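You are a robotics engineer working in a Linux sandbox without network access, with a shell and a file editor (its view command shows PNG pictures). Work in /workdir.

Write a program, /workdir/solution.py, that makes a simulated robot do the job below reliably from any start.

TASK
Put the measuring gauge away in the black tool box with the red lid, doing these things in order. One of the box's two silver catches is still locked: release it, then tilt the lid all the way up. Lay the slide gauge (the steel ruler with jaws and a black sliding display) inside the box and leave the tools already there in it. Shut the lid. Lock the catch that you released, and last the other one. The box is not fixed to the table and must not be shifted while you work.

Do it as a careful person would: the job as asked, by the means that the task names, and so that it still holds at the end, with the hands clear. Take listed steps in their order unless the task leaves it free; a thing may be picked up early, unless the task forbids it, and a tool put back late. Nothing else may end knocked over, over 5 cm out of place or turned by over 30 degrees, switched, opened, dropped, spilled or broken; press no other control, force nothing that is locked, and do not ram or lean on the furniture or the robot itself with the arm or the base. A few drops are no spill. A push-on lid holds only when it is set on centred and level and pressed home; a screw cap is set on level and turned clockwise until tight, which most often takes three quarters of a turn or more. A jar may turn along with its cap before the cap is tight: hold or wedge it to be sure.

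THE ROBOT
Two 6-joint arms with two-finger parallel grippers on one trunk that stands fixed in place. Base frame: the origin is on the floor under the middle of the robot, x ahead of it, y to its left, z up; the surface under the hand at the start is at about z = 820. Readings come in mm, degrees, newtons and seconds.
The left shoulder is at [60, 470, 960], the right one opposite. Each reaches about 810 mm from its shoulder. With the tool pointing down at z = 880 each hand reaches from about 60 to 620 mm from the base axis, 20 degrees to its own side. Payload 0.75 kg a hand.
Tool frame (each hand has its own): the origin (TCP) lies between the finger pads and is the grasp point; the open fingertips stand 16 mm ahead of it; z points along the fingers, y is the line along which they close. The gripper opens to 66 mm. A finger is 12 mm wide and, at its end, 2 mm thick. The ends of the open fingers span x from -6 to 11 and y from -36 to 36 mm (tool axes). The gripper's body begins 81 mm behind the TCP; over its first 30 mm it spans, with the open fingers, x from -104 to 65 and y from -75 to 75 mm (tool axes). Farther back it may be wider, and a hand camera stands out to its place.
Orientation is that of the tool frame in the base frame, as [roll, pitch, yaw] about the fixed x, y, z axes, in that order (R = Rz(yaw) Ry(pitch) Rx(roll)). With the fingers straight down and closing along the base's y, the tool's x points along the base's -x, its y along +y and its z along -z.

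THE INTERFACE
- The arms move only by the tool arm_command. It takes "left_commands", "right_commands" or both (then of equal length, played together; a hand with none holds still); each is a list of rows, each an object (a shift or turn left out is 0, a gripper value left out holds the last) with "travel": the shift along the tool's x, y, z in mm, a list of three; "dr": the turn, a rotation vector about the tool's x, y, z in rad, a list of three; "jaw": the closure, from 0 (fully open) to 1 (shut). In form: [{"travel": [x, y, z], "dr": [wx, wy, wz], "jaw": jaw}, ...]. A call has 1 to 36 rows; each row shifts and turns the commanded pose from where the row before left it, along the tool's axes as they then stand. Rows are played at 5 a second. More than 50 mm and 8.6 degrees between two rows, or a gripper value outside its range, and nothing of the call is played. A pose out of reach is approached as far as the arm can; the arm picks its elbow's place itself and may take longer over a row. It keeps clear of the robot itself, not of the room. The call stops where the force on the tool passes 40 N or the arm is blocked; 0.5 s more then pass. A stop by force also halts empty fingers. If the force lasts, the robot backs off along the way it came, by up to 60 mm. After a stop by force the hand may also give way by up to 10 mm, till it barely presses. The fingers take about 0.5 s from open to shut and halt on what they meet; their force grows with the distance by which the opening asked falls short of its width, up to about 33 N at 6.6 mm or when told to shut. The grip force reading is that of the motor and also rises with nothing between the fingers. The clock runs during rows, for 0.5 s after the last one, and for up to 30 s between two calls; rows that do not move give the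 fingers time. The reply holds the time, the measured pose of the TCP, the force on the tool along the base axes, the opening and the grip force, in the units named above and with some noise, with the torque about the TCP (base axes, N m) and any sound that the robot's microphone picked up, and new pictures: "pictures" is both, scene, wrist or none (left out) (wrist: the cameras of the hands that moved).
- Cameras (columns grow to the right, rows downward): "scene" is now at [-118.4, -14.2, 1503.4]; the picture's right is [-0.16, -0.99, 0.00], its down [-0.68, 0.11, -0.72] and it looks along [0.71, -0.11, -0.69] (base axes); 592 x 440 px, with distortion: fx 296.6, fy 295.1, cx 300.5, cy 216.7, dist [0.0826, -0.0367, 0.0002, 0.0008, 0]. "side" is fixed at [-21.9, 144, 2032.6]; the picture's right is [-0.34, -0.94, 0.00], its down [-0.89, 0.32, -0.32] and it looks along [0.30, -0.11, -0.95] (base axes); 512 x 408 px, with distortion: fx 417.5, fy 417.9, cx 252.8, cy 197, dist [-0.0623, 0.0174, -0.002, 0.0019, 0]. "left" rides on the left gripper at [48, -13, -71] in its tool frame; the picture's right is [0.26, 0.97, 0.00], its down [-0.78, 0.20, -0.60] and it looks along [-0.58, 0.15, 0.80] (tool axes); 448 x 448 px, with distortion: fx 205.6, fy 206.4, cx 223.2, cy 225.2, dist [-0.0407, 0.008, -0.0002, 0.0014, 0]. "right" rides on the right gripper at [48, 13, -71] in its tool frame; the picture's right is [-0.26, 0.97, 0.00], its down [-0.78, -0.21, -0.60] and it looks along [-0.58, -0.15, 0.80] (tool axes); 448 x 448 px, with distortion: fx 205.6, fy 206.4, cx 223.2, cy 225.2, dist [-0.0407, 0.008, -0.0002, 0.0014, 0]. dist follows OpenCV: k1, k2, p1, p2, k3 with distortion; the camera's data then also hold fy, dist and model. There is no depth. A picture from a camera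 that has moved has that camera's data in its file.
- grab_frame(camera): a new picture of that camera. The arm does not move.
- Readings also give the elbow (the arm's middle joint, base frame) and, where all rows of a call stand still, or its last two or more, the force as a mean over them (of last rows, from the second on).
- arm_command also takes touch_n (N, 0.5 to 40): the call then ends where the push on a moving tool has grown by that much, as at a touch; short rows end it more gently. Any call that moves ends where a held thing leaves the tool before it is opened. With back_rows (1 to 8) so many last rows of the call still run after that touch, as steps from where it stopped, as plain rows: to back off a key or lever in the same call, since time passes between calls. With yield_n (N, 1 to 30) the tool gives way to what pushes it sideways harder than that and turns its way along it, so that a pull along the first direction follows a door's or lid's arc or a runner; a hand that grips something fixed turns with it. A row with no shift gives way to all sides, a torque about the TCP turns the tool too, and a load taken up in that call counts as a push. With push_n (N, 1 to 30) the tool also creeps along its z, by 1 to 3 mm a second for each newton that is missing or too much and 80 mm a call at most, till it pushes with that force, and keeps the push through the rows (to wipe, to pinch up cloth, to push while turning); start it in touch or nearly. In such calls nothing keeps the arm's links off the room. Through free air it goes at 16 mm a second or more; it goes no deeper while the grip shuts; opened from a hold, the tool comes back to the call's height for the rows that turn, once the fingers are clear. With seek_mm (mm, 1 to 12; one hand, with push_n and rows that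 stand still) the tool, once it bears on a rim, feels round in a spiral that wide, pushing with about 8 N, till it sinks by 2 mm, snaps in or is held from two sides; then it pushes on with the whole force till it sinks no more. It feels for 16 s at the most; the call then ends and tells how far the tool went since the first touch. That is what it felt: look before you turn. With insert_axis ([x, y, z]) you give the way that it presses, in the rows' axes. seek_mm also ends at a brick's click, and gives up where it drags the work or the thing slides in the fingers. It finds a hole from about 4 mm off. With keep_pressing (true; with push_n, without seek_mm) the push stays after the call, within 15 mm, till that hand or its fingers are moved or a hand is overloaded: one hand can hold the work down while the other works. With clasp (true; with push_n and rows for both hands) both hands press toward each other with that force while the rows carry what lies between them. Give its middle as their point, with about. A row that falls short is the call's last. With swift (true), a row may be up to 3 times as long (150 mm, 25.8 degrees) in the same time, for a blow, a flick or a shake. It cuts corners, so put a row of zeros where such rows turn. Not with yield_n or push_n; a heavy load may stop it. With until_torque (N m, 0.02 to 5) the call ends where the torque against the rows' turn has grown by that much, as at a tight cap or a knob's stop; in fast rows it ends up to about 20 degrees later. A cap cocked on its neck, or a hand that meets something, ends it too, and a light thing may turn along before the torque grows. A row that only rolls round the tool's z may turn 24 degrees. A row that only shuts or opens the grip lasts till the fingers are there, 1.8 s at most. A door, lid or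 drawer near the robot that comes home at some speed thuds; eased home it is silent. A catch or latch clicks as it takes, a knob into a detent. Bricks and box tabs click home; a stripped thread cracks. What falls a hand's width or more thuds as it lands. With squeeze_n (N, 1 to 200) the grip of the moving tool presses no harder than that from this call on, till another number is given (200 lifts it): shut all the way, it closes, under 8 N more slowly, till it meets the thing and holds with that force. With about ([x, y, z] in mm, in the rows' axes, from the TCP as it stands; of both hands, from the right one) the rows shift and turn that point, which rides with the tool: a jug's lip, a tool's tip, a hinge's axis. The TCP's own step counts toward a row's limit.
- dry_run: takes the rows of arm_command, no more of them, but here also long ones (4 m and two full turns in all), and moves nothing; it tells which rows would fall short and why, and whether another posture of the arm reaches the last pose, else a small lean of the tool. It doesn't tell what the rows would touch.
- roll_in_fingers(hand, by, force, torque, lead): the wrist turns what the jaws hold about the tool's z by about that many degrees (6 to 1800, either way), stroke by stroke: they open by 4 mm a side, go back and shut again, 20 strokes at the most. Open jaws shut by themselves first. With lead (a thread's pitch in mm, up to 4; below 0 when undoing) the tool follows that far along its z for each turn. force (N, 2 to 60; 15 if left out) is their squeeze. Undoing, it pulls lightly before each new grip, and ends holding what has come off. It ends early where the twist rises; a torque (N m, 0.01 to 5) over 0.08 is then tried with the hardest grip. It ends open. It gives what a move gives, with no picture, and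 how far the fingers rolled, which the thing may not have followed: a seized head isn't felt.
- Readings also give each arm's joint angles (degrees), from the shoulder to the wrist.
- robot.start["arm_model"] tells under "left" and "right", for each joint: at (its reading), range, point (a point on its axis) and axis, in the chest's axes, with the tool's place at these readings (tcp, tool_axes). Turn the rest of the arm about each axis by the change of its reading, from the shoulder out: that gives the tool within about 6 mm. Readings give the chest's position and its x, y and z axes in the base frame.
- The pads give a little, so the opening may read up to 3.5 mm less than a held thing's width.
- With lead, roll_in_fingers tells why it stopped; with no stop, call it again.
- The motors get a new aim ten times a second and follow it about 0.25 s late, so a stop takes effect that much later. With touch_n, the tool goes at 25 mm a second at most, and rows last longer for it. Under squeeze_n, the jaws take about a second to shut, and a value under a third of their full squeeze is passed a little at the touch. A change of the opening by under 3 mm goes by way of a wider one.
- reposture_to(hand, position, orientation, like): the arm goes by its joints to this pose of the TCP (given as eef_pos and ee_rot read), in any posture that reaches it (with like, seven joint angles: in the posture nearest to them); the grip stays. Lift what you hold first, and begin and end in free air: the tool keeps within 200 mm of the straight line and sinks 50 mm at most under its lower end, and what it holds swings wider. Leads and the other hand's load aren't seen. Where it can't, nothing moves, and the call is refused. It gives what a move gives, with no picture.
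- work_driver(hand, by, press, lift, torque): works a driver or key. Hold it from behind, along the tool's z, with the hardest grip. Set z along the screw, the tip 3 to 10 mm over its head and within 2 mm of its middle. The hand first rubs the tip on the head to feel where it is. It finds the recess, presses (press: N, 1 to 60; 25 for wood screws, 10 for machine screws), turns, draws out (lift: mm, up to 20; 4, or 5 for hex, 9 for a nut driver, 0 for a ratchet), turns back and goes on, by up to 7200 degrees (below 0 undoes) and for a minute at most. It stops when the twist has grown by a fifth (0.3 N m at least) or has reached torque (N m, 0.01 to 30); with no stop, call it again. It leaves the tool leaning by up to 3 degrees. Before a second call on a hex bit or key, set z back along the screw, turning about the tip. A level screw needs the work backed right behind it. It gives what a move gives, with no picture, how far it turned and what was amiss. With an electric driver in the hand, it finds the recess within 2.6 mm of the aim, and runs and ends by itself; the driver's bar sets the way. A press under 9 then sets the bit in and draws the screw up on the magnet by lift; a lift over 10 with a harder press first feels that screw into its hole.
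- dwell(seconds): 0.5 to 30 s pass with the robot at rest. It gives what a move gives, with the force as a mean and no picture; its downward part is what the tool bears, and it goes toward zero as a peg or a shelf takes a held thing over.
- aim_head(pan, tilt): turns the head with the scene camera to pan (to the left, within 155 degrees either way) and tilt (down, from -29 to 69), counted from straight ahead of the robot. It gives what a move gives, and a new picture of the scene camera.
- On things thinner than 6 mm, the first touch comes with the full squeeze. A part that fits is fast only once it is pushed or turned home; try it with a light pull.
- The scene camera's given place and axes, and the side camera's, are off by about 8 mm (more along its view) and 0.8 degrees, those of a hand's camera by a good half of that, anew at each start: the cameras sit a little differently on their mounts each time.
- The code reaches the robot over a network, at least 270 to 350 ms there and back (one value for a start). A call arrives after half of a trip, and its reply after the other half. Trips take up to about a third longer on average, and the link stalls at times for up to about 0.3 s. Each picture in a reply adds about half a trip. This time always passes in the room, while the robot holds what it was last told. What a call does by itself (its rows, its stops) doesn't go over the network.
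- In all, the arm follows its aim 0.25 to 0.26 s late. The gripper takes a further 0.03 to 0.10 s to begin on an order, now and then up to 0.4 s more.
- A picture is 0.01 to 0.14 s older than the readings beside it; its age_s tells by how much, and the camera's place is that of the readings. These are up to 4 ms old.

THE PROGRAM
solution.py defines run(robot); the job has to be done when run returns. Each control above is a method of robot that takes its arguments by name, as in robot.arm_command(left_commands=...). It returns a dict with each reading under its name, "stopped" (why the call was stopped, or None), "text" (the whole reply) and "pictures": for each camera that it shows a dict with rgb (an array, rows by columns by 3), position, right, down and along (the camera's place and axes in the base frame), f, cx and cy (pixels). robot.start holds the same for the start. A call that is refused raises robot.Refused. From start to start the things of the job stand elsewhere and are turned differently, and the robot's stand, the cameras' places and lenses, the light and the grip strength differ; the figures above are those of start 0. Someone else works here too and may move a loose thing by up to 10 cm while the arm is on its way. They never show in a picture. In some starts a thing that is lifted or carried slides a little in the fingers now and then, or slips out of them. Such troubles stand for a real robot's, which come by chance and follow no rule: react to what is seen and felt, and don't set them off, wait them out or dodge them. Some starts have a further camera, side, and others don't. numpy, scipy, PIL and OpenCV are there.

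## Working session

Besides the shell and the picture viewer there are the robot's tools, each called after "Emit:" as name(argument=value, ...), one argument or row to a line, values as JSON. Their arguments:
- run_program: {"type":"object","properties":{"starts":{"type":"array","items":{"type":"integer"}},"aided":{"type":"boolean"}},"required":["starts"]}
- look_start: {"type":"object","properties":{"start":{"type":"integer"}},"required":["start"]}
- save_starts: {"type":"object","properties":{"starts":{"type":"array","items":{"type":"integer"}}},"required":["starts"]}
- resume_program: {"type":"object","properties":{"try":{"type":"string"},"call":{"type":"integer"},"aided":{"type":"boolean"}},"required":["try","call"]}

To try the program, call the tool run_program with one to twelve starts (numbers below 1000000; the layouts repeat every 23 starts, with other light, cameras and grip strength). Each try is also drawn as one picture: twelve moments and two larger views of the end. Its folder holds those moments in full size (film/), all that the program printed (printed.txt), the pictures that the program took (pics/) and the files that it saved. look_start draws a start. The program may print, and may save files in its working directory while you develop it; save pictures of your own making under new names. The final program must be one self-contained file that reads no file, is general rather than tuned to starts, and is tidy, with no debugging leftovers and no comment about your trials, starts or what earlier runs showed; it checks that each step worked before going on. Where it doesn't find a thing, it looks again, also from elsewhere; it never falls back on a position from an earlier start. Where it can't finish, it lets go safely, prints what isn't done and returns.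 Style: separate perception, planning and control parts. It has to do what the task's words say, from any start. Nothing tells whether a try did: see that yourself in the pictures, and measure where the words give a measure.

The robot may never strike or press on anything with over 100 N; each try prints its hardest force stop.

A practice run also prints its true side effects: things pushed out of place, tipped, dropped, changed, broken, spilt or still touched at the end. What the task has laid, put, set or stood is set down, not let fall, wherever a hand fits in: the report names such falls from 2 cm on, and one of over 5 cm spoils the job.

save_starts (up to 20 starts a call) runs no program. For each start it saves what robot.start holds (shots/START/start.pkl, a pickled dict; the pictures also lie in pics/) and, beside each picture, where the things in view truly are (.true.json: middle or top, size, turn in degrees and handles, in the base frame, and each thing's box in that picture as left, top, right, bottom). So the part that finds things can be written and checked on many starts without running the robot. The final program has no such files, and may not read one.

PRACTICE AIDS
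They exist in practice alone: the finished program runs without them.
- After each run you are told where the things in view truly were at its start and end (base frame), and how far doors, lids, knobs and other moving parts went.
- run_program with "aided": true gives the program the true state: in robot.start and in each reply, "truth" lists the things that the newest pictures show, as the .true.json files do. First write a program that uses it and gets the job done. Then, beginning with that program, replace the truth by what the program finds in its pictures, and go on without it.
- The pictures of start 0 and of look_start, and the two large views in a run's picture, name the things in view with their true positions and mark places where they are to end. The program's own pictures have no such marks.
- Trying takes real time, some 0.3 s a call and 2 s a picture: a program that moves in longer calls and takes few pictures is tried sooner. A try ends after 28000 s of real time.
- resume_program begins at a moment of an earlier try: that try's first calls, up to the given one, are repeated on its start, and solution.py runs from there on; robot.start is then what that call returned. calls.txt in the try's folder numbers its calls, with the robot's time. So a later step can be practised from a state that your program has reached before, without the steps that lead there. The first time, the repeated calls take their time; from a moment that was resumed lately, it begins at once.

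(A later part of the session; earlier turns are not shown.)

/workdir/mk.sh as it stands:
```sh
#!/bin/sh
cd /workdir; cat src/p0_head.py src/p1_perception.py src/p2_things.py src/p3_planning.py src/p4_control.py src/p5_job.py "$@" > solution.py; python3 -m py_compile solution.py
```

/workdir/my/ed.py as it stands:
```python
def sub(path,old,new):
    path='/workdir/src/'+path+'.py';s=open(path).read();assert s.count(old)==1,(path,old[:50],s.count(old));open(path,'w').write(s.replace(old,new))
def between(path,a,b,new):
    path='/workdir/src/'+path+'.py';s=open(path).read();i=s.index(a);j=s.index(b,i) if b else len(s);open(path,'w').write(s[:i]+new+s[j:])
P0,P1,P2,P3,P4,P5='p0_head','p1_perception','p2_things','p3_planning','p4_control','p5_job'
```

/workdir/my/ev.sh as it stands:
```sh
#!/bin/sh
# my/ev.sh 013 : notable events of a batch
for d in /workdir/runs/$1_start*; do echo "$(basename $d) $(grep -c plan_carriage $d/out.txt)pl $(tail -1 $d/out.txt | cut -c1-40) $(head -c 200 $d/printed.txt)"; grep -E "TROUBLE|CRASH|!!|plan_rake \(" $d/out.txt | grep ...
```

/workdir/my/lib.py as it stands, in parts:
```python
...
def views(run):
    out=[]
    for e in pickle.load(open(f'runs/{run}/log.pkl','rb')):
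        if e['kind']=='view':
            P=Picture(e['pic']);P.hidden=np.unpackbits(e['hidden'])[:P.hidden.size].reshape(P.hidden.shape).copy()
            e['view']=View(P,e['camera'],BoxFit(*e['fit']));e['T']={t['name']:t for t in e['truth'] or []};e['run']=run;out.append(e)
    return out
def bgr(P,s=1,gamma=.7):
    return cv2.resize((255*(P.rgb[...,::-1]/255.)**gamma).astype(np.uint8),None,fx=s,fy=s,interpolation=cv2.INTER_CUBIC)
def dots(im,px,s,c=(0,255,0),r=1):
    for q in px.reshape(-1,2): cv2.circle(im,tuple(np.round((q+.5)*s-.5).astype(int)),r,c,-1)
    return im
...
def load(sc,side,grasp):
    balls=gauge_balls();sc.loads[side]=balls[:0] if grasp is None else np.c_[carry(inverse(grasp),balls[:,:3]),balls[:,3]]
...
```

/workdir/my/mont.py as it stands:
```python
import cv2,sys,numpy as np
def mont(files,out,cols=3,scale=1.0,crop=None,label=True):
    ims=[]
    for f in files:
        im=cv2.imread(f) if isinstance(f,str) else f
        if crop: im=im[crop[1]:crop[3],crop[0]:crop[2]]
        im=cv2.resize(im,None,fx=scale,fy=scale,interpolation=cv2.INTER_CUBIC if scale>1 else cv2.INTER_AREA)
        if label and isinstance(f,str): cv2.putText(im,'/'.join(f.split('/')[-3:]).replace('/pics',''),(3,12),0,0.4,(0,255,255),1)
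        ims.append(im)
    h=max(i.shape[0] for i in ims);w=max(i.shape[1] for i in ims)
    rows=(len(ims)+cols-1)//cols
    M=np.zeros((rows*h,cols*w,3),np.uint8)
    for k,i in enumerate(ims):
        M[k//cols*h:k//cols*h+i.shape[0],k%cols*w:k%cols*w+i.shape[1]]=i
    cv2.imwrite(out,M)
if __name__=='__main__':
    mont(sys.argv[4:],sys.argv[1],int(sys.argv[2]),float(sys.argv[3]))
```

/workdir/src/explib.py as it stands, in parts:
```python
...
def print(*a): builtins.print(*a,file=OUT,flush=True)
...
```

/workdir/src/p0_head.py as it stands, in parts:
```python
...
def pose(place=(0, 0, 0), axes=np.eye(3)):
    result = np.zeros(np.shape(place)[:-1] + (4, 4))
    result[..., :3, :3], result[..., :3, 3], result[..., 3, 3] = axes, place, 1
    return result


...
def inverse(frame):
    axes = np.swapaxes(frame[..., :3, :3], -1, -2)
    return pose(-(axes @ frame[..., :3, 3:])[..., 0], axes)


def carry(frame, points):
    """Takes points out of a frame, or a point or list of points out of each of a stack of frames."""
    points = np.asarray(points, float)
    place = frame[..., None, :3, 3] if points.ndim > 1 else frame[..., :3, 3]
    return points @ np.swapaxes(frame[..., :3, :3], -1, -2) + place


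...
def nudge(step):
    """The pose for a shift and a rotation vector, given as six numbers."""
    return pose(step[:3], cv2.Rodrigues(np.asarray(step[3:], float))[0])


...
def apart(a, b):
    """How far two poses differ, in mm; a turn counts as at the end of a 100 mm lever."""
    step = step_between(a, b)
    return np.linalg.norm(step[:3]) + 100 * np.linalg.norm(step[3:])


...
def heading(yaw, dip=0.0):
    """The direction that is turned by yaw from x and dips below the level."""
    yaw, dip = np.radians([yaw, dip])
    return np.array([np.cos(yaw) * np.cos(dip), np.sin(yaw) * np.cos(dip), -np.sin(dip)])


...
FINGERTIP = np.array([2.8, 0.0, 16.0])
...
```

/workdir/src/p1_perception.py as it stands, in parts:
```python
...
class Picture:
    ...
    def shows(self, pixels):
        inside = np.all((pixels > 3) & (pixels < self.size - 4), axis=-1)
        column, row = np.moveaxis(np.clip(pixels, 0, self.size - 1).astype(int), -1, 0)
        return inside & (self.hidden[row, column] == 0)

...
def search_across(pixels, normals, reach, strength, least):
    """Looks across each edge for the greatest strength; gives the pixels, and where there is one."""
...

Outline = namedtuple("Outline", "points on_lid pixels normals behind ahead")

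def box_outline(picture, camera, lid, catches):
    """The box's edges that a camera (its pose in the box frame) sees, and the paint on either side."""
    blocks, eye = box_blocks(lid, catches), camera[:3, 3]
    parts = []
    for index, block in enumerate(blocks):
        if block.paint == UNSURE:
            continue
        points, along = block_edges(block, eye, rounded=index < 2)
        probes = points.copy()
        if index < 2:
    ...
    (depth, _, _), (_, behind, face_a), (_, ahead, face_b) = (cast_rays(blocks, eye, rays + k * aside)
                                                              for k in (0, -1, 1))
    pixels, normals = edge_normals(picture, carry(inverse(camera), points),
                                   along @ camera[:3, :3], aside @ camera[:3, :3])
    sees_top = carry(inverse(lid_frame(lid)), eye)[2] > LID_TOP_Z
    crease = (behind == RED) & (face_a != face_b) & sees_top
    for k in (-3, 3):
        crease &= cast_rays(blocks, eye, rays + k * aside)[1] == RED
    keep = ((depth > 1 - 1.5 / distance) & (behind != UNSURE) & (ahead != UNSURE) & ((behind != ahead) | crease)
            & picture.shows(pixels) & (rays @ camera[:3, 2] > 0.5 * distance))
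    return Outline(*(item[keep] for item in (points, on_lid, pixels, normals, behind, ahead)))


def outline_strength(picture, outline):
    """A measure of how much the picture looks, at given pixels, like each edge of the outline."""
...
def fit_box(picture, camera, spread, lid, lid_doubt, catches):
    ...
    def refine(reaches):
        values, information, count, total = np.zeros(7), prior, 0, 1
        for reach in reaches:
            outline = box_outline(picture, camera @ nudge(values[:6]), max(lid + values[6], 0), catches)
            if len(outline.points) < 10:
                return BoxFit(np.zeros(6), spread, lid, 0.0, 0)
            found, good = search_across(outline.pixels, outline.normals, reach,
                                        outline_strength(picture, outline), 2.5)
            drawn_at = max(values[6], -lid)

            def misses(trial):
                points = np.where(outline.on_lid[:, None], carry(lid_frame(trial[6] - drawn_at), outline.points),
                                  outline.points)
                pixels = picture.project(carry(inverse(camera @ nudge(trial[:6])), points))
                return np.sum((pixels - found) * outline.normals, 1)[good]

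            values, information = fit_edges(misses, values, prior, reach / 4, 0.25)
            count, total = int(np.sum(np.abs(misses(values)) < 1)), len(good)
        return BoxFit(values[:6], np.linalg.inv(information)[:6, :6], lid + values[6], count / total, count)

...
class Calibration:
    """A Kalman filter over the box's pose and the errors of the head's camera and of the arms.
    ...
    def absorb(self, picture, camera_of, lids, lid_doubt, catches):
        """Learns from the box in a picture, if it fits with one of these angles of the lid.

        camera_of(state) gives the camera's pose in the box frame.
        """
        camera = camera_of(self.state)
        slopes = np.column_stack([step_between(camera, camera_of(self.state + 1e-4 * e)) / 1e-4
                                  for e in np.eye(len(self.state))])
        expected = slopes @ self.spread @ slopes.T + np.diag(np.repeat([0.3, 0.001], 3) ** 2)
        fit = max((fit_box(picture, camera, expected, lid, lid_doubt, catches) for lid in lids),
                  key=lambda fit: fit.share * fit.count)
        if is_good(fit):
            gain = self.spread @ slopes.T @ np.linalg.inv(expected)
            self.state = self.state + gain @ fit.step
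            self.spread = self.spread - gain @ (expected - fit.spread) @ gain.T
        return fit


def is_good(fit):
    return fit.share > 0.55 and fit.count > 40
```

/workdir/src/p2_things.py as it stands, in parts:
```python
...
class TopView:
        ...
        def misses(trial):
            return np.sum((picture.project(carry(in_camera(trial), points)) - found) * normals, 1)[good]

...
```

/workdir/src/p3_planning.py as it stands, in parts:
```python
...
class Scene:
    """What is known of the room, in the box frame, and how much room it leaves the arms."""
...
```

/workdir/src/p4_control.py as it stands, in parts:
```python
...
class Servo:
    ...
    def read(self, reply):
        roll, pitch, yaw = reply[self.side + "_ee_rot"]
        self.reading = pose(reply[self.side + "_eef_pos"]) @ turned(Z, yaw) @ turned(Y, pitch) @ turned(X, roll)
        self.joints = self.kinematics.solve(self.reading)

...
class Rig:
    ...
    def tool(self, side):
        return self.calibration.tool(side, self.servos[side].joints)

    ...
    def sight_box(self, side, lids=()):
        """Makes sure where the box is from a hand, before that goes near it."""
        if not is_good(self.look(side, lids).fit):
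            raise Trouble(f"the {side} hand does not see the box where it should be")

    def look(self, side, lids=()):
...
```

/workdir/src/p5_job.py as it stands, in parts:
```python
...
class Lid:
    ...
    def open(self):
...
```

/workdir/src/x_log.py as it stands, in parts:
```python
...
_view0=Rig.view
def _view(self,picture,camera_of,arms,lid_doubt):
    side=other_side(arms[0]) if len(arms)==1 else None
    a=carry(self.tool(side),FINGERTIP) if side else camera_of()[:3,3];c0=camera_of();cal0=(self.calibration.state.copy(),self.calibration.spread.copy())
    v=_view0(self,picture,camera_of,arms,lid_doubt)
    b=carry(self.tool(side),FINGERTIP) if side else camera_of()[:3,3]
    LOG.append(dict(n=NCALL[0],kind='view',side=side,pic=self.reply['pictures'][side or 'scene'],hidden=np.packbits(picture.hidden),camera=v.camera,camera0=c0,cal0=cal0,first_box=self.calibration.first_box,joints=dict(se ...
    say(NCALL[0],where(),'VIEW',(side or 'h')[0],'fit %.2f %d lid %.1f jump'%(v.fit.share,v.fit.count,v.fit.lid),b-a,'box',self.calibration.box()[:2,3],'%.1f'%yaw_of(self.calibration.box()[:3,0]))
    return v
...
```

Emit:
run_program(
  starts=[207,210,211,212,213,215],
  aided=true,
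)

```text
start 207: the program ran to its end; ended at 634 s after 224 calls; force stops 0; side effects: none; picture: runs/020_start207/film.png
truly, at the start (base frame, mm): left catch middle [276.0, 130.0, 938.0], turned to 0.1 degrees (shut 0.0, open 70.0); tool box lid middle [388.0, 20.0, 978.0], turned to -0.0 degrees (shut 0.0, open 105.0); slide gauge middle [306.0, -325.0, 826.0], turned -143.0 degrees; right catch middle [262.0, -90.0, 912.0], turned to 70.0 degrees (shut 0.0, open 70.0); spray bottle trigger middle [630.0, -519.0, 1000.0], turned to -0.0 degrees (shut 0.0, open 20.0); sliding jaw middle [366.0, -302.0, 828.0], slid to 0.0 (shut 0.0, open 125.0); spray bottle middle [620.0, -490.0, 932.0], turned 110.0 degrees; folded tyre middle [598.0, 598.0, 857.0], turned -91.0 degrees
truly, at the end (base frame, mm): left catch middle [277.0, 130.0, 938.0], turned to 0.1 degrees (shut 0.0, open 70.0); tool box lid middle [388.0, 20.0, 978.0], turned to -0.0 degrees (shut 0.0, open 105.0); slide gauge middle [419.0, 50.0, 830.0], turned 82.0 degrees; right catch middle [277.0, -90.0, 938.0], turned to 0.1 degrees (shut 0.0, open 70.0); spray bottle trigger middle [630.0, -519.0, 1000.0], turned to -0.0 degrees (shut 0.0, open 20.0); spray bottle middle [620.0, -490.0, 932.0], turned 110.0 degrees
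truly, parts that move: left catch turns from 0 (shut) to 70 (open) degrees: 0.1 at the start, 0.1 to 70 on the way, 0.1 at the end; tool box lid turns from 0 (shut) to 105 (open) degrees: -0 at the start, -0 to 105 on the way, -0 at the end; right catch turns from 0 (shut) to 70 (open) degrees: 70 at the start, 0.1 to 70 on the way, 0.1 at the end; spray bottle trigger turns from 0 (shut) to 20 (open) degrees: -0 at the start, -0 to -0 on the way, -0 at the end; sliding jaw slides from 0 (shut) to 125 (open) mm: 0 at the start, 0 to 0 on the way, 0 at the end; red rebound knob turns from 0 (shut) to 180 (open) degrees: 0 at the start, 0 to 0 on the way, 0 at the end

start 210: the program ran to its end; ended at 537 s after 198 calls; force stops 0; side effects: none; picture: runs/020_start210/film.png
truly, at the start (base frame, mm): left catch middle [250.0, 80.0, 938.0], turned to 0.1 degrees (shut 0.0, open 70.0); tool box lid middle [362.0, -30.0, 978.0], turned to -0.0 degrees (shut 0.0, open 105.0); slide gauge middle [416.0, -416.0, 826.0], turned -49.0 degrees; right catch middle [236.0, -140.0, 912.0], turned to 70.0 degrees (shut 0.0, open 70.0); sliding jaw middle [389.0, -359.0, 828.0], slid to 0.0 (shut 0.0, open 125.0); spray bottle trigger middle [630.0, -569.0, 1000.0], turned to -0.0 degrees (shut 0.0, open 20.0); spray bottle middle [620.0, -540.0, 932.0], turned 110.0 degrees; folded tyre middle [598.0, 548.0, 857.0], turned -91.0 degrees
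truly, at the end (base frame, mm): left catch middle [251.0, 80.0, 938.0], turned to 0.1 degrees (shut 0.0, open 70.0); tool box lid middle [362.0, -30.0, 978.0], turned to -0.0 degrees (shut 0.0, open 105.0); slide gauge middle [397.0, 47.0, 830.0], turned 78.0 degrees; right catch middle [251.0, -140.0, 938.0], turned to 0.1 degrees (shut 0.0, open 70.0); spray bottle trigger middle [630.0, -569.0, 1000.0], turned to -0.0 degrees (shut 0.0, open 20.0); spray bottle middle [620.0, -540.0, 932.0], turned 110.0 degrees; folded tyre middle [598.0, 548.0, 857.0], turned -91.0 degrees
truly, parts that move: left catch turns from 0 (shut) to 70 (open) degrees: 0.1 at the start, -0 to 70 on the way, 0.1 at the end; tool box lid turns from 0 (shut) to 105 (open) degrees: -0 at the start, -0 to 105 on the way, -0 at the end; right catch turns from 0 (shut) to 70 (open) degrees: 70 at the start, 0.1 to 70 on the way, 0.1 at the end; sliding jaw slides from 0 (shut) to 125 (open) mm: 0 at the start, 0 to 0 on the way, 0 at the end; spray bottle trigger turns from 0 (shut) to 20 (open) degrees: -0 at the start, -0 to -0 on the way, -0 at the end; red rebound knob turns from 0 (shut) to 180 (open) degrees: 0 at the start, 0 to 0 on the way, 0 at the end

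start 211: the program ran to its end; ended at 697 s after 255 calls; force stops 0; side effects: none; picture: runs/020_start211/film.png
truly, at the start (base frame, mm): left catch middle [315.0, 130.0, 938.0], turned to 0.1 degrees (shut 0.0, open 70.0); tool box lid middle [427.0, 20.0, 978.0], turned to -0.0 degrees (shut 0.0, open 105.0); slide gauge middle [387.0, -424.0, 826.0], turned -39.0 degrees; right catch middle [301.0, -90.0, 912.0], turned to 70.0 degrees (shut 0.0, open 70.0); sliding jaw middle [351.0, -372.0, 828.0], slid to 0.0 (shut 0.0, open 125.0); spray bottle trigger middle [630.0, -519.0, 1000.0], turned to -0.0 degrees (shut 0.0, open 20.0); spray bottle middle [620.0, -490.0, 932.0], turned 110.0 degrees; folded tyre middle [598.0, 598.0, 857.0], turned -91.0 degrees
truly, at the end (base frame, mm): left catch middle [316.0, 130.0, 938.0], turned to 0.1 degrees (shut 0.0, open 70.0); tool box lid middle [427.0, 20.0, 978.0], turned to -0.0 degrees (shut 0.0, open 105.0); slide gauge middle [468.0, 86.0, 830.0], turned 77.0 degrees; right catch middle [316.0, -90.0, 938.0], turned to 0.1 degrees (shut 0.0, open 70.0); spray bottle trigger middle [630.0, -519.0, 1000.0], turned to -0.0 degrees (shut 0.0, open 20.0); spray bottle middle [620.0, -490.0, 932.0], turned 110.0 degrees; folded tyre middle [598.0, 598.0, 857.0], turned -91.0 degrees
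truly, parts that move: left catch turns from 0 (shut) to 70 (open) degrees: 0.1 at the start, 0.1 to 70 on the way, 0.1 at the end; tool box lid turns from 0 (shut) to 105 (open) degrees: -0 at the start, -0 to 105 on the way, -0 at the end; right catch turns from 0 (shut) to 70 (open) degrees: 70 at the start, 0.1 to 70 on the way, 0.1 at the end; sliding jaw slides from 0 (shut) to 125 (open) mm: 0 at the start, 0 to 0 on the way, 0 at the end; spray bottle trigger turns from 0 (shut) to 20 (open) degrees: -0 at the start, -0 to -0 on the way, -0 at the end; red rebound knob turns from 0 (shut) to 180 (open) degrees: 0 at the start, 0 to 0 on the way, 0 at the end

start 212: the program ran to its end; ended at 613 s after 222 calls; force stops 0; side effects: none; picture: runs/020_start212/film.png
truly, at the start (base frame, mm): left catch middle [255.0, 180.0, 938.0], turned to 0.1 degrees (shut 0.0, open 70.0); tool box lid middle [367.0, 70.0, 978.0], turned to -0.0 degrees (shut 0.0, open 105.0); slide gauge middle [534.0, -281.0, 826.0], turned 14.0 degrees; right catch middle [241.0, -40.0, 912.0], turned to 70.0 degrees (shut 0.0, open 70.0); spray bottle trigger middle [680.0, -469.0, 1000.0], turned to -0.0 degrees (shut 0.0, open 20.0); sliding jaw middle [470.0, -279.0, 828.0], slid to 0.0 (shut 0.0, open 125.0); spray bottle middle [670.0, -440.0, 932.0], turned 110.0 degrees
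truly, at the end (base frame, mm): left catch middle [242.0, 180.0, 912.0], turned to 70.0 degrees (shut 0.0, open 70.0); tool box lid middle [535.0, 70.0, 1031.0], turned to 105.0 degrees (shut 0.0, open 105.0); slide gauge middle [405.0, 137.0, 830.0], turned 78.0 degrees; tool box top [369.0, 70.0, 824.0], turned -90.0 degrees; right catch middle [241.0, -40.0, 912.0], turned to 70.0 degrees (shut 0.0, open 70.0); tape measure middle [329.0, 220.0, 857.0], turned -90.0 degrees; spray bottle trigger middle [680.0, -469.0, 1000.0], turned to -0.0 degrees (shut 0.0, open 20.0)
truly, parts that move: left catch turns from 0 (shut) to 70 (open) degrees: 0.1 at the start, 0.1 to 70 on the way, 70 at the end; tool box lid turns from 0 (shut) to 105 (open) degrees: -0 at the start, -0 to 105 on the way, 105 at the end; right catch turns from 0 (shut) to 70 (open) degrees: 70 at the start, 70 to 70 on the way, 70 at the end; spray bottle trigger turns from 0 (shut) to 20 (open) degrees: -0 at the start, -0 to -0 on the way, -0 at the end; sliding jaw slides from 0 (shut) to 125 (open) mm: 0 at the start, 0 to 0 on the way, 0 at the end; red rebound knob turns from 0 (shut) to 180 (open) degrees: 0 at the start, 0 to 0 on the way, 0 at the end
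Given up, as INJECTED. Not done: shut the lid, lock the released catch, lock the other catch, take the hands clear.

start 213: the program ran to its end; ended at 517 s after 169 calls; force stops 0; side effects: none; picture: runs/020_start213/film.png
truly, at the start (base frame, mm): left catch middle [300.0, 130.0, 938.0], turned to 0.1 degrees (shut 0.0, open 70.0); tool box lid middle [412.0, 20.0, 978.0], turned to -0.0 degrees (shut 0.0, open 105.0); slide gauge middle [325.0, -280.0, 826.0], turned 35.0 degrees; right catch middle [286.0, -90.0, 912.0], turned to 70.0 degrees (shut 0.0, open 70.0); spray bottle trigger middle [630.0, -519.0, 1000.0], turned to -0.0 degrees (shut 0.0, open 20.0); sliding jaw middle [265.0, -301.0, 828.0], slid to 0.0 (shut 0.0, open 125.0); spray bottle middle [620.0, -490.0, 932.0], turned 110.0 degrees; folded tyre middle [598.0, 598.0, 857.0], turned -91.0 degrees
truly, at the end (base frame, mm): left catch middle [286.0, 130.0, 912.0], turned to 70.0 degrees (shut 0.0, open 70.0); tool box lid middle [580.0, 20.0, 1031.0], turned to 105.0 degrees (shut 0.0, open 105.0); slide gauge middle [443.0, 53.0, 830.0], turned 82.0 degrees; tool box top [414.0, 20.0, 824.0], turned -90.0 degrees; right catch middle [286.0, -90.0, 912.0], turned to 70.0 degrees (shut 0.0, open 70.0); spray bottle trigger middle [630.0, -519.0, 1000.0], turned to -0.0 degrees (shut 0.0, open 20.0); spray bottle middle [620.0, -490.0, 932.0], turned 110.0 degrees; tape measure middle [374.0, 170.0, 857.0], turned -90.0 degrees; folded tyre middle [598.0, 598.0, 857.0], turned -91.0 degrees
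truly, parts that move: left catch turns from 0 (shut) to 70 (open) degrees: 0.1 at the start, 0.1 to 70 on the way, 70 at the end; tool box lid turns from 0 (shut) to 105 (open) degrees: -0 at the start, -0 to 105 on the way, 105 at the end; right catch turns from 0 (shut) to 70 (open) degrees: 70 at the start, 70 to 70 on the way, 70 at the end; spray bottle trigger turns from 0 (shut) to 20 (open) degrees: -0 at the start, -0 to -0 on the way, -0 at the end; sliding jaw slides from 0 (shut) to 125 (open) mm: 0 at the start, 0 to 0 on the way, 0 at the end; red rebound knob turns from 0 (shut) to 180 (open) degrees: 0 at the start, 0 to 0 on the way, 0 at the end
Given up, as the left hand does not see the box where it should be. Not done: shut the lid, lock the released catch, lock the other catch, take the hands clear.

start 215: the program ran to its end; ended at 512 s after 183 calls; force stops 0; side effects: none; picture: runs/020_start215/film.png
truly, at the start (base frame, mm): left catch middle [314.0, 130.0, 938.0], turned to 0.1 degrees (shut 0.0, open 70.0); tool box lid middle [426.0, 20.0, 978.0], turned to -0.0 degrees (shut 0.0, open 105.0); slide gauge middle [280.0, -383.0, 826.0], turned -99.0 degrees; right catch middle [300.0, -90.0, 912.0], turned to 70.0 degrees (shut 0.0, open 70.0); sliding jaw middle [306.0, -325.0, 828.0], slid to 0.0 (shut 0.0, open 125.0); spray bottle trigger middle [630.0, -519.0, 1000.0], turned to -0.0 degrees (shut 0.0, open 20.0); spray bottle middle [620.0, -490.0, 932.0], turned 110.0 degrees; folded tyre middle [598.0, 598.0, 857.0], turned -91.0 degrees
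truly, at the end (base frame, mm): left catch middle [300.0, 130.0, 915.0], turned to 64.5 degrees (shut 0.0, open 70.0); tool box lid middle [594.0, 20.0, 1031.0], turned to 105.0 degrees (shut 0.0, open 105.0); slide gauge middle [451.0, 53.0, 830.0], turned 86.0 degrees; tool box top [428.0, 20.0, 824.0], turned -90.0 degrees; right catch middle [300.0, -90.0, 912.0], turned to 70.0 degrees (shut 0.0, open 70.0); spray bottle trigger middle [630.0, -519.0, 1000.0], turned to -0.0 degrees (shut 0.0, open 20.0); spray bottle middle [620.0, -490.0, 932.0], turned 110.0 degrees; tape measure middle [388.0, 170.0, 857.0], turned -90.0 degrees
truly, parts that move: left catch turns from 0 (shut) to 70 (open) degrees: 0.1 at the start, 0.1 to 64.5 on the way, 64.5 at the end; tool box lid turns from 0 (shut) to 105 (open) degrees: -0 at the start, -0 to 105 on the way, 105 at the end; right catch turns from 0 (shut) to 70 (open) degrees: 70 at the start, 70 to 70 on the way, 70 at the end; sliding jaw slides from 0 (shut) to 125 (open) mm: 0 at the start, 0 to 0 on the way, 0 at the end; spray bottle trigger turns from 0 (shut) to 20 (open) degrees: -0 at the start, -0 to -0 on the way, -0 at the end; red rebound knob turns from 0 (shut) to 180 (open) degrees: 0 at the start, 0 to 0 on the way, 0 at the end
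Given up, as INJECTED. Not done: shut the lid, lock the released catch, lock the other catch, take the hands clear.
```

```bash
cd /workdir && my/ev.sh 020 | grep -v INJECTED | cut -c1-150; grep TROUBLE runs/020_start213/out.txt | cut -c1-120; grep -B6 "does not see" runs/020_start213/out.txt | cut -c1-170 | tail -22; cat my/b6.py | head -20; sed -n 1,40p my/lib.py | cut -c1-220
```

```text
020_start207 2pl cpu 52.34 
020_start210 2pl cpu 43.42 
020_start211 3pl cpu 59.81 
020_start213 1pl cpu 34.31 Given up, as the left hand does not see the box where it should be. Not done: shut the lid, lock the released catch, lock t
   TROUBLE 150 shut>engage>sight_box the left hand does not see the box where it should be
   TROUBLE 162 shut>engage>sight_box the left hand does not see the box where it should be
   TROUBLE 35 engage>move>_send INJECTED
   TROUBLE 77 swing>move>_send INJECTED
   TROUBLE 133 swing>move>_send INJECTED
   TROUBLE 150 shut>engage>sight_box the left hand does not see the box where it should be
   TROUBLE 162 shut>engage>sight_box the left hand does not see the box where it should be
   TROUBLE 164 stand_back>park>_send INJECTED
145 shut>wait_at>travel l [162,239,263] e [-2.9,-1.6,-2.2] F [-22,1,-2] el68 l70.0 r70.0 t105.0 312,130 312,-90 G443,53,830 y82.0 t0
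146 shut>sight_box>look VIEW l fit 0.73 149 lid 105.0 jump [-0.6,-0.6,-1.9] box [413.8,20.6] 0.1
    plan_route 2 elbows [90.0,107.0]
148 shut>wait_at>travel r [-162,-23,207] e [1.8,-0.4,-2.6] F [-1,3,5] el107 l70.0 r70.0 t105.0 312,130 312,-90 G443,53,830 y82.0 t0
149 shut>engage>move l [166,212,264] e [1.1,-2.7,-1.7] F [8,1,-4] el67 l70.0 r70.0 t105.0 312,130 312,-90 G443,53,830 y82.0 t0
150 engage>sight_box>look VIEW l fit 0.47 133 lid 105.0 jump [0.0,0.0,0.0] box [413.8,20.6] 0.1
   TROUBLE 150 shut>engage>sight_box the left hand does not see the box where it should be
--
157 shut>wait_at>travel l [163,236,261] e [-2.3,-4.3,-4.9] F [-23,0,-2] el68 l70.0 r70.0 t105.0 312,130 312,-90 G443,53,830 y82.0 t0
158 shut>sight_box>look VIEW l fit 0.70 141 lid 105.0 jump [-0.4,-0.7,-1.3] box [413.9,20.7] 0.1
    plan_route 2 elbows [90.0,107.0]
160 shut>wait_at>travel r [-164,-22,210] e [0.6,0.2,0.8] F [0,2,5] el106 l70.0 r70.0 t105.0 312,130 312,-90 G443,53,830 y82.0 t0
161 shut>engage>move l [166,215,263] e [0.6,-0.1,-2.6] F [-12,1,-6] el67 l70.0 r70.0 t105.0 312,130 312,-90 G443,53,830 y82.0 t0
162 engage>sight_box>look VIEW l fit 0.50 141 lid 105.0 jump [0.0,0.0,0.0] box [413.9,20.7] 0.1
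   TROUBLE 162 shut>engage>sight_box the left hand does not see the box where it should be
exec(open('my/lib.py').read())
V=[e for e in views(sys.argv[1]) if eval(sys.argv[2])]
cv2.imwrite('my/a.png',np.hstack([bgr(e['view'].picture,.8)[:352,:360] for e in V]));print([e['n'] for e in V])
import pickle,sys,time,glob
sys.path.insert(0,'my')
from mont import mont
exec(''.join(open(f'src/{f}.py').read() for f in('p0_head','p1_perception','p2_things','p3_planning','p4_control','p5_job')))
def views(run):
    out=[]
    for e in pickle.load(open(f'runs/{run}/log.pkl','rb')):
        if e['kind']=='view':
            P=Picture(e['pic']);P.hidden=np.unpackbits(e['hidden'])[:P.hidden.size].reshape(P.hidden.shape).copy()
            e['view']=View(P,e['camera'],BoxFit(*e['fit']));e['T']={t['name']:t for t in e['truth'] or []};e['run']=run;out.append(e)
    return out
def bgr(P,s=1,gamma=.7):
    return cv2.resize((255*(P.rgb[...,::-1]/255.)**gamma).astype(np.uint8),None,fx=s,fy=s,interpolation=cv2.INTER_CUBIC)
def dots(im,px,s,c=(0,255,0),r=1):
    for q in px.reshape(-1,2): cv2.circle(im,tuple(np.round((q+.5)*s-.5).astype(int)),r,c,-1)
    return im
def scene_at(e):
    st=pickle.load(open(f"runs/{e['run']}/log.pkl",'rb'))[0]['start'];K={s:Kinematics(st,s) for s in SIDES}
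    c=Calibration(K,e['first_box']);c.state,c.spread=e['cal0'][0].copy(),e['cal0'][1].copy()
    sc=Scene(c,dict(e['joints']));sc.lid=e['lid'];sc.catches=dict(e['catches']);return sc
def load(sc,side,grasp):
    balls=gauge_balls();sc.loads[side]=balls[:0] if grasp is None else np.c_[carry(inverse(grasp),balls[:,:3]),balls[:,3]]
np.set_printoptions(linewidth=220,suppress=True)
```

```bash
cd /workdir && cat > my/v1.py <<'E'
exec(open('my/lib.py').read())
ims=[]
for e in views(sys.argv[1]):
    if e['n'] not in eval(sys.argv[2]): continue
    v=e['view'];cam=e['camera0']@nudge(v.fit.step);o=box_outline(v.picture,cam,v.fit.lid,e['catches'])
    f,g=search_across(o.pixels,o.normals,2.5,outline_strength(v.picture,o),2.5);m=np.sum((o.pixels-f)*o.normals,1)
    im=bgr(v.picture,1.2);dots(im,o.pixels[g&(abs(m)<1)],1.2);dots(im,o.pixels[g&(abs(m)>=1)],1.2,(0,255,255));dots(im,o.pixels[~g],1.2,(255,128,0));ims.append(im);print(v.fit.step.round(3))
cv2.imwrite('my/a.png',np.hstack(ims))
E
python3 my/v1.py 020_start213 "[150,158]"
cat > my/v2.py <<'E'
import glob,re,numpy as np,collections
S=collections.defaultdict(list)
for d in sorted(glob.glob('runs/01[3-6]_*')+glob.glob('runs/02*')):
    try: t=open(d+'/out.txt').read()
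    except Exception: continue
    for m in re.finditer(r'^(\d+) (\S+) VIEW (\w) fit (\S+) (\d+) lid (\S+)',t,re.M):
        l=float(m[6]);S[(m[2][:26],'shut' if l<3 else 'open' if l>95 else 'mid')].append((float(m[4]),int(m[5]),d[5:8]+'_'+d[14:],m[1]))
for k,v in sorted(S.items()): v.sort();print(*k,len(v),'med',v[len(v)//2][0],'mincount',min(x[1] for x in v),*['%.2f/%d %s:%s'%x for x in v[:3]],sep=' | ')
E
python3 my/v2.py
```

```text
[ 0.295  0.007  0.162 -0.    -0.002 -0.   ]
[-0.535  0.111  1.341 -0.005  0.002  0.003]
__init__>__init__>head_vie | shut | 40 | med | 0.98 | mincount | 453 | 0.95/453 014_118:0 | 0.96/467 015_148:0 | 0.97/473 020_213:0
engage>sight_box>look | mid | 82 | med | 0.88 | mincount | 96 | 0.75/105 016_204:49 | 0.76/108 015_145:35 | 0.79/108 013_19:35
engage>sight_box>look | open | 48 | med | 0.76 | mincount | 93 | 0.47/133 020_213:150 | 0.50/141 020_213:162 | 0.57/108 016_204:148
engage>sight_box>look | shut | 45 | med | 0.84 | mincount | 191 | 0.72/231 013_8:26 | 0.72/236 020_207:26 | 0.74/233 013_22:26
free_lid>inspect>look | shut | 103 | med | 0.93 | mincount | 264 | 0.85/292 014_116:5 | 0.86/294 015_148:5 | 0.86/306 015_148:2
lay>check_grasp>look | open | 104 | med | 0.88 | mincount | 0 | 0.00/0 013_10:69 | 0.00/0 013_10:74 | 0.00/0 013_15:70
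lock>inspect>look | shut | 72 | med | 0.93 | mincount | 266 | 0.83/289 015_148:154 | 0.85/310 015_148:133 | 0.85/316 014_116:184
lock>sight_box>look | shut | 78 | med | 0.94 | mincount | 128 | 0.60/128 013_10:121 | 0.61/138 015_148:116 | 0.65/132 015_148:137
open>measure>look | mid | 44 | med | 0.86 | mincount | 104 | 0.66/112 016_202:50 | 0.70/117 014_135:33 | 0.77/108 014_129:33
open>measure>look | open | 33 | med | 0.74 | mincount | 116 | 0.58/168 020_207:84 | 0.61/131 014_133:50 | 0.63/119 014_131:51
open>sight_box>look | shut | 90 | med | 0.89 | mincount | 232 | 0.66/232 020_212:30 | 0.69/234 015_140:24 | 0.72/247 020_211:42
pick>close_in>look | open | 164 | med | 0.0 | mincount | 0 | 0.00/0 013_10:60 | 0.00/0 013_10:62 | 0.00/0 013_10:64
rake>close_in>look | open | 15 | med | 0.86 | mincount | 0 | 0.00/0 016_203:119 | 0.00/0 016_204:108 | 0.00/0 016_204:110
release>inspect>look | shut | 40 | med | 0.93 | mincount | 254 | 0.86/286 014_120:19 | 0.87/302 015_148:19 | 0.89/323 014_118:19
release>sight_box>look | shut | 45 | med | 0.94 | mincount | 169 | 0.82/176 015_148:9 | 0.88/169 014_120:9 | 0.88/182 016_204:9
search>views>look | open | 57 | med | 0.91 | mincount | 0 | 0.00/0 013_15:81 | 0.00/0 013_17:80 | 0.00/0 013_19:65
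shut>measure>look | mid | 40 | med | 0.87 | mincount | 182 | 0.81/187 014_131:97 | 0.81/195 015_148:98 | 0.82/207 013_15:124
shut>measure>look | shut | 34 | med | 0.87 | mincount | 281 | 0.78/281 014_126:114 | 0.83/288 013_10:115 | 0.83/306 014_120:114
shut>sight_box>look | open | 48 | med | 0.74 | mincount | 111 | 0.57/174 016_204:144 | 0.59/166 014_135:84 | 0.62/173 013_8:84
stow>look_with_head>head_v | open | 46 | med | 0.77 | mincount | 364 | 0.70/413 016_203:110 | 0.70/414 013_19:56 | 0.71/392 015_153:71
stow>overlook>look | open | 46 | med | 0.85 | mincount | 63 | 0.68/63 015_148:57 | 0.71/71 015_139:57 | 0.72/68 014_126:57
survey>look_with_head>head | open | 26 | med | 0.8 | mincount | 395 | 0.78/442 016_204:141 | 0.78/444 020_207:148 | 0.78/445 016_204:101
survey>look_with_head>head | shut | 21 | med | 0.96 | mincount | 484 | 0.92/511 016_202:180 | 0.94/521 020_207:185 | 0.94/526 016_203:59
views>look_with_head>head_ | open | 48 | med | 0.76 | mincount | 367 | 0.71/414 015_132:54 | 0.71/417 016_203:108 | 0.72/407 013_19:55
```

View /workdir/my/a.png

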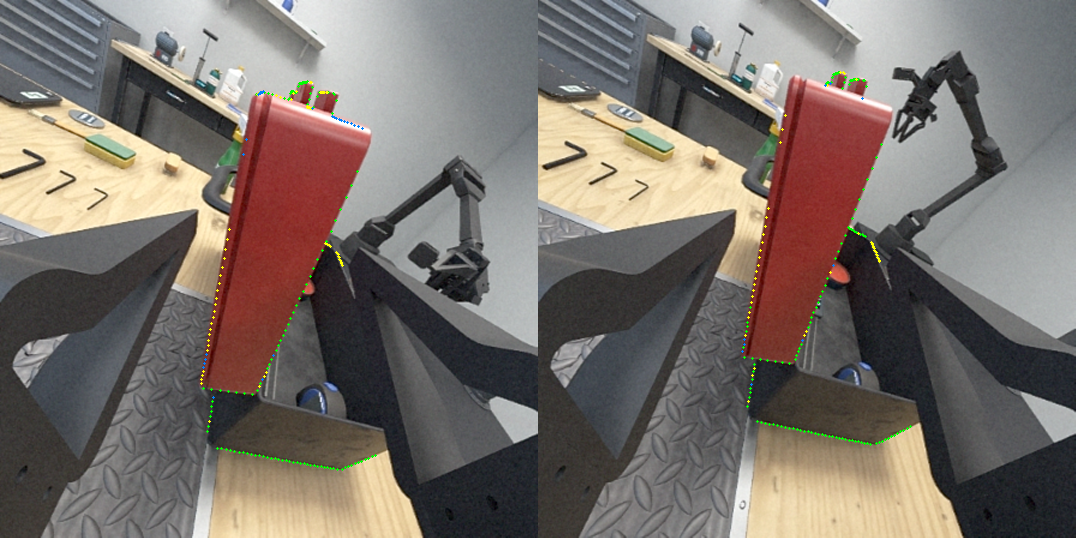

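```bash
cd /workdir && cp -r src old/src_v5 && cd my && python3 - <<'E'
from ed import *
sub(P1,"""            & picture.shows(pixels) & (rays @ camera[:3, 2] > 0.5 * distance))
    return Outline(*(item[keep] for item in (points, on_lid, pixels, normals, behind, ahead)))
""","""            & picture.shows(pixels) & (rays @ camera[:3, 2] > 0.5 * distance) & ~end_on)
    leeway = np.maximum(1.0, 1.5 * picture.focal[0] / distance)
    return Outline(*(item[keep] for item in (points, on_lid, pixels, normals, behind, ahead, leeway)))
""")
sub(P1,"""    keep = ((depth > 1""","""    end_on = np.abs(np.sum(rays * along, 1)) > 0.95 * distance
    keep = ((depth > 1""")
sub(P1,'"points on_lid pixels normals behind ahead"','"points on_lid pixels normals behind ahead leeway"')
sub(P1,'''sees, and the paint on either side."""''','''sees.

    With each point go the paint on either side, and by how many pixels the true edge may miss it.
    """''')
sub(P1,"int(np.sum(np.abs(misses(values)) < 1)), len(good)","int(np.sum(np.abs(misses(values)) < outline.leeway[good])), len(good)")
E
cd .. && cat > my/v3.py <<'E'
exec(open('my/lib.py').read())
R=[];rng=np.random.default_rng(0);part=int(sys.argv[1])
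def fit(e,lids,doubt,shift=None):
    sc=scene_at(e);c=sc.calibration;P=e['view'].picture;side=e['side']
    if shift is not None: c.state[:3]+=shift
    co=(lambda s=None:c.tool(side,e['joints'][side],s)@e['mount']) if side else functools.partial(c.head_camera,P.stated_pose)
    f=c.absorb(P,co,lids,doubt,e['catches'])
    ref=carry(inverse(e['mount']),FINGERTIP) if side else carry(inverse(e['camera']),100*Z)
    return f,np.linalg.norm(carry(co(),ref)-carry(e['camera'],ref))
_c={}
def scene_at(e,s0=scene_at):
    if e['run'] not in _c: _c.clear();_c[e['run']]=s0(e).calibration.kinematics
    c=Calibration(_c[e['run']],e['first_box']);c.state,c.spread=e['cal0'][0].copy(),e['cal0'][1].copy();return Scene(c,dict(e['joints']))
for d in sorted(glob.glob('runs/01[3-6]_*/log.pkl')+glob.glob('runs/02*/log.pkl'))[part::2]:
    for e in views(d.split('/')[1]):
        if not any(k in e['where'] for k in('sight_box','measure','inspect','survey')) or (e['view'].fit.share>0.85 and rng.random()<.8): continue
        lids=e['lid_doubt'] or [e['lid']];db=3.*bool(e['lid_doubt'])
        f,j=fit(e,lids,db);l=f.lid;r=dict(key=(e['where'][:22],'shut' if l<3 else 'open' if l>95 else 'mid'),id=e['run'].replace('_start','_')+':%d'%e['n'],f=(f.share,f.count,j,abs(f.lid-e['view'].fit.lid)))
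        if rng.random()<.3:
            w,j=fit(e,lids,db,heading(rng.uniform(0,360))*rng.uniform(15,70));r['shift']=(w.share,w.count,j)
            w,j=fit(e,[0 if l>50 else 105],3.);r['lid']=(w.share,w.count,j)
        R.append(r)
pickle.dump(R,open(f'my/v3_{part}.pkl','wb'))
E
cat > my/v4.py <<'E'
import pickle,numpy as np
R=sum((pickle.load(open(f'my/v3_{p}.pkl','rb')) for p in(0,1)),[])
for k in sorted({r['key'] for r in R}):
    v=sorted((r['f'],r['id']) for r in R if r['key']==k)
    print(*k,len(v),'med %.2f mincount %d maxjump %.1f dlid %.1f'%(v[len(v)//2][0][0],min(x[0][1] for x in v),max(x[0][2] for x in v),max(x[0][3] for x in v)),*['%.2f %s'%(f[0],i) for f,i in v[:2]],'| wrong: shift %.2f lid %.2f'%tuple(max([r[n][0] for r in R if r['key']==k and n in r and r[n][1]>40 and (n=='lid' or r[n][2]>6)],default=0) for n in('shift','lid')))
E
export OMP_NUM_THREADS=1; (timeout 560 python3 my/v3.py 0 & timeout 560 python3 my/v3.py 1; wait); python3 my/v4.py
```

```text
engage>sight_box>look mid 31 med 0.94 mincount 103 maxjump 0.4 dlid 0.2 0.84 013_19:35 0.86 015_153:50 | wrong: shift 0.42 lid 0.48
engage>sight_box>look open 43 med 0.83 mincount 86 maxjump 1.1 dlid 0.0 0.64 016_202:135 0.66 020_207:154 | wrong: shift 0.00 lid 0.17
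engage>sight_box>look shut 32 med 0.93 mincount 256 maxjump 0.0 dlid 0.0 0.80 013_8:26 0.81 013_22:26 | wrong: shift 0.34 lid 0.47
free_lid>inspect>look shut 22 med 0.94 mincount 294 maxjump 0.0 dlid 0.0 0.87 015_148:5 0.89 014_120:5 | wrong: shift 0.82 lid 0.54
lock>inspect>look shut 21 med 0.93 mincount 293 maxjump 0.0 dlid 0.0 0.84 015_148:154 0.88 014_116:184 | wrong: shift 0.44 lid 0.53
lock>sight_box>look shut 17 med 0.96 mincount 137 maxjump 0.0 dlid 0.0 0.64 015_148:116 0.64 013_10:121 | wrong: shift 0.74 lid 0.74
open>measure>look mid 22 med 0.93 mincount 122 maxjump 0.3 dlid 0.2 0.89 014_120:33 0.89 015_148:33 | wrong: shift 0.20 lid 0.30
open>measure>look open 32 med 0.85 mincount 105 maxjump 3.0 dlid 0.6 0.69 014_131:51 0.71 014_133:50 | wrong: shift 0.69 lid 0.18
open>sight_box>look shut 32 med 0.91 mincount 208 maxjump 1.1 dlid 0.0 0.75 015_140:24 0.78 015_139:24 | wrong: shift 0.71 lid 0.47
release>inspect>look shut 12 med 0.93 mincount 304 maxjump 0.0 dlid 0.0 0.87 015_148:19 0.90 014_118:19 | wrong: shift 0.45 lid 0.50
release>sight_box>look shut 10 med 0.99 mincount 191 maxjump 0.0 dlid 0.0 0.89 015_148:9 0.98 014_118:9 | wrong: shift 0.56 lid 0.96
shut>measure>look mid 16 med 0.90 mincount 194 maxjump 0.1 dlid 0.0 0.84 014_131:97 0.86 014_118:98 | wrong: shift 0.75 lid 0.54
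shut>measure>look shut 14 med 0.94 mincount 297 maxjump 0.0 dlid 0.0 0.88 014_126:114 0.88 013_10:115 | wrong: shift 0.75 lid 0.47
shut>sight_box>look open 47 med 0.82 mincount 98 maxjump 2.0 dlid 0.0 0.68 015_140:87 0.69 013_19:90 | wrong: shift 0.54 lid 0.21
survey>look_with_head> open 26 med 0.81 mincount 378 maxjump 0.3 dlid 0.4 0.78 016_201:58 0.78 016_204:141 | wrong: shift 0.00 lid 0.37
survey>look_with_head> shut 3 med 0.95 mincount 511 maxjump 0.0 dlid 0.0 0.92 016_202:180 0.95 016_203:15 | wrong: shift 0.00 lid 0.40
```

```bash
cd /workdir && cat > my/v1.py <<'E'
exec(open('my/lib.py').read())
ims=[]
for a in sys.argv[1:]:
    run,n=a.split(':');e=[e for e in views(run.replace('_','_start')) if e['n']==int(n)][0]
    v=e['view'];cam=e['camera0']@nudge(v.fit.step);o=box_outline(v.picture,cam,v.fit.lid,e['catches'])
    f,g=search_across(o.pixels,o.normals,2.5,outline_strength(v.picture,o),2.5);m=abs(np.sum((o.pixels-f)*o.normals,1))/o.leeway
    im=bgr(v.picture,1);dots(im,o.pixels[g&(m<1)],1);dots(im,o.pixels[g&(m>=1)],1,(0,255,255));dots(im,o.pixels[~g],1,(255,128,0));ims.append(im)
cv2.imwrite('my/a.png',np.hstack(ims))
E
python3 my/v1.py 016_202:135 015_148:116 014_131:51
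```

```text
(no output)
```

View /workdir/my/a.png

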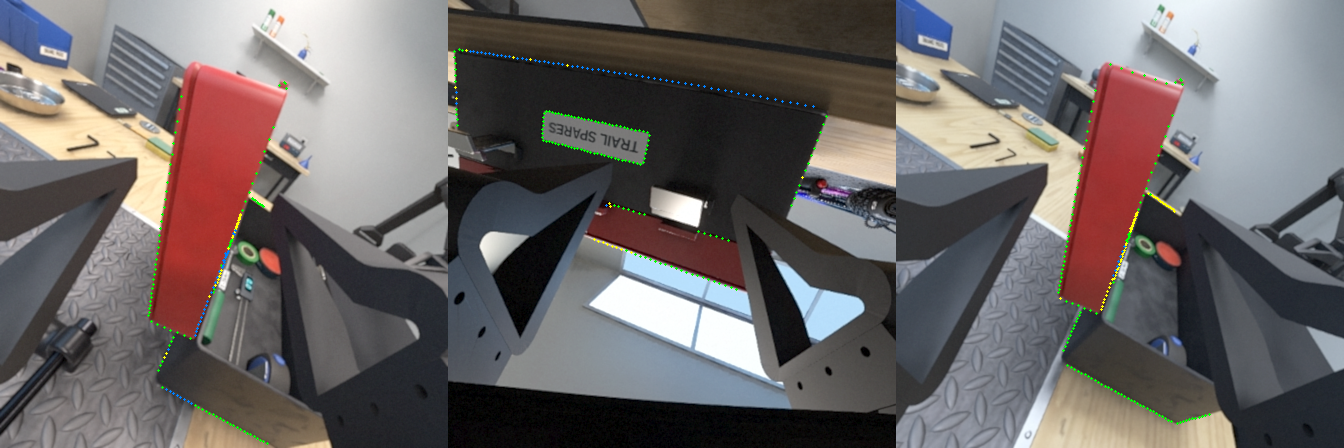

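```bash
cd /workdir && cat > my/v5.py <<'E'
import pickle,glob,numpy as np
S=[]
for d in sorted(glob.glob('runs/01[3-6]_*/log.pkl')+glob.glob('runs/02*/log.pkl')):
    for e in pickle.load(open(d,'rb')):
        if e['kind']!='view': continue
        st,_,lid,sh,n=e['fit'];a=np.linalg.norm(st[:3])+100*np.linalg.norm(st[3:])
        if .3<sh<=.55 and n>40: print(d[5:17],e['n'],e['where'],round(sh,2),n,round(a,1))
        if 'sight_box' in e['where']: S.append(a)
print(np.percentile(S,[50,90,99,100]).round(1))
E
python3 my/v5.py; cd my; python3 - <<'E'
from ed import *
sub(P1,"""        if is_good(fit):
            gain""","""        if is_credible(fit):
            gain""")
sub(P1,"""    return fit.share > 0.55 and fit.count > 40
""","""    return fit.share > 0.55 and fit.count > 40


def is_credible(fit):
    \"\"\"Fewer edges will do if they show the box about where it was expected.\"\"\"
    return is_good(fit) or (fit.share > 0.35 and fit.count > 40 and apart(pose(), nudge(fit.step)) < 6)
""")
sub(P4,"if not is_good(self.look(side, lids).fit):","if not is_credible(self.look(side, lids).fit):")
E
cd ..; ./mk.sh src/x_log.py; for k in measure_catch; do grep -h $k runs/01[3-6]_*/out.txt runs/02*/out.txt | awk '{print $3, $2}' | sort -n | head -6 | tr '\n' ';'; done; echo; grep -h measure_catch runs/01[3-6]_*/out.txt runs/02*/out.txt | awk '{print $2}' | sort -n | uniq -c | tr '\n' ';'; echo; grep -h fit_mount runs/01[3-6]_*/out.txt runs/02*/out.txt | awk '{print $3}' | sort -n | head -12 | tr '\n' ' '; echo; grep -c "find_gauge None" runs/01[3-6]_*/out.txt runs/02*/out.txt | grep -v ":0" | tr '\n' ' '
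```

```text
020_start213 150 engage>sight_box>look 0.47 133 0.5
020_start213 162 engage>sight_box>look 0.5 141 0.3
[ 1.6  4.  10.  14.4]
0.45 60.0;0.48 28.0;0.48 70.0;0.49 68.0;0.51 70.0;0.51 70.0;
    115 0.0;      1 18.0;      1 26.0;      1 28.0;      1 60.0;     13 66.0;      3 68.0;     80 70.0;
0.76 0.78 0.81 0.81 0.81 0.81 0.83 0.83 0.83 0.83 0.83 0.85 
runs/014_start116/out.txt:1 
```

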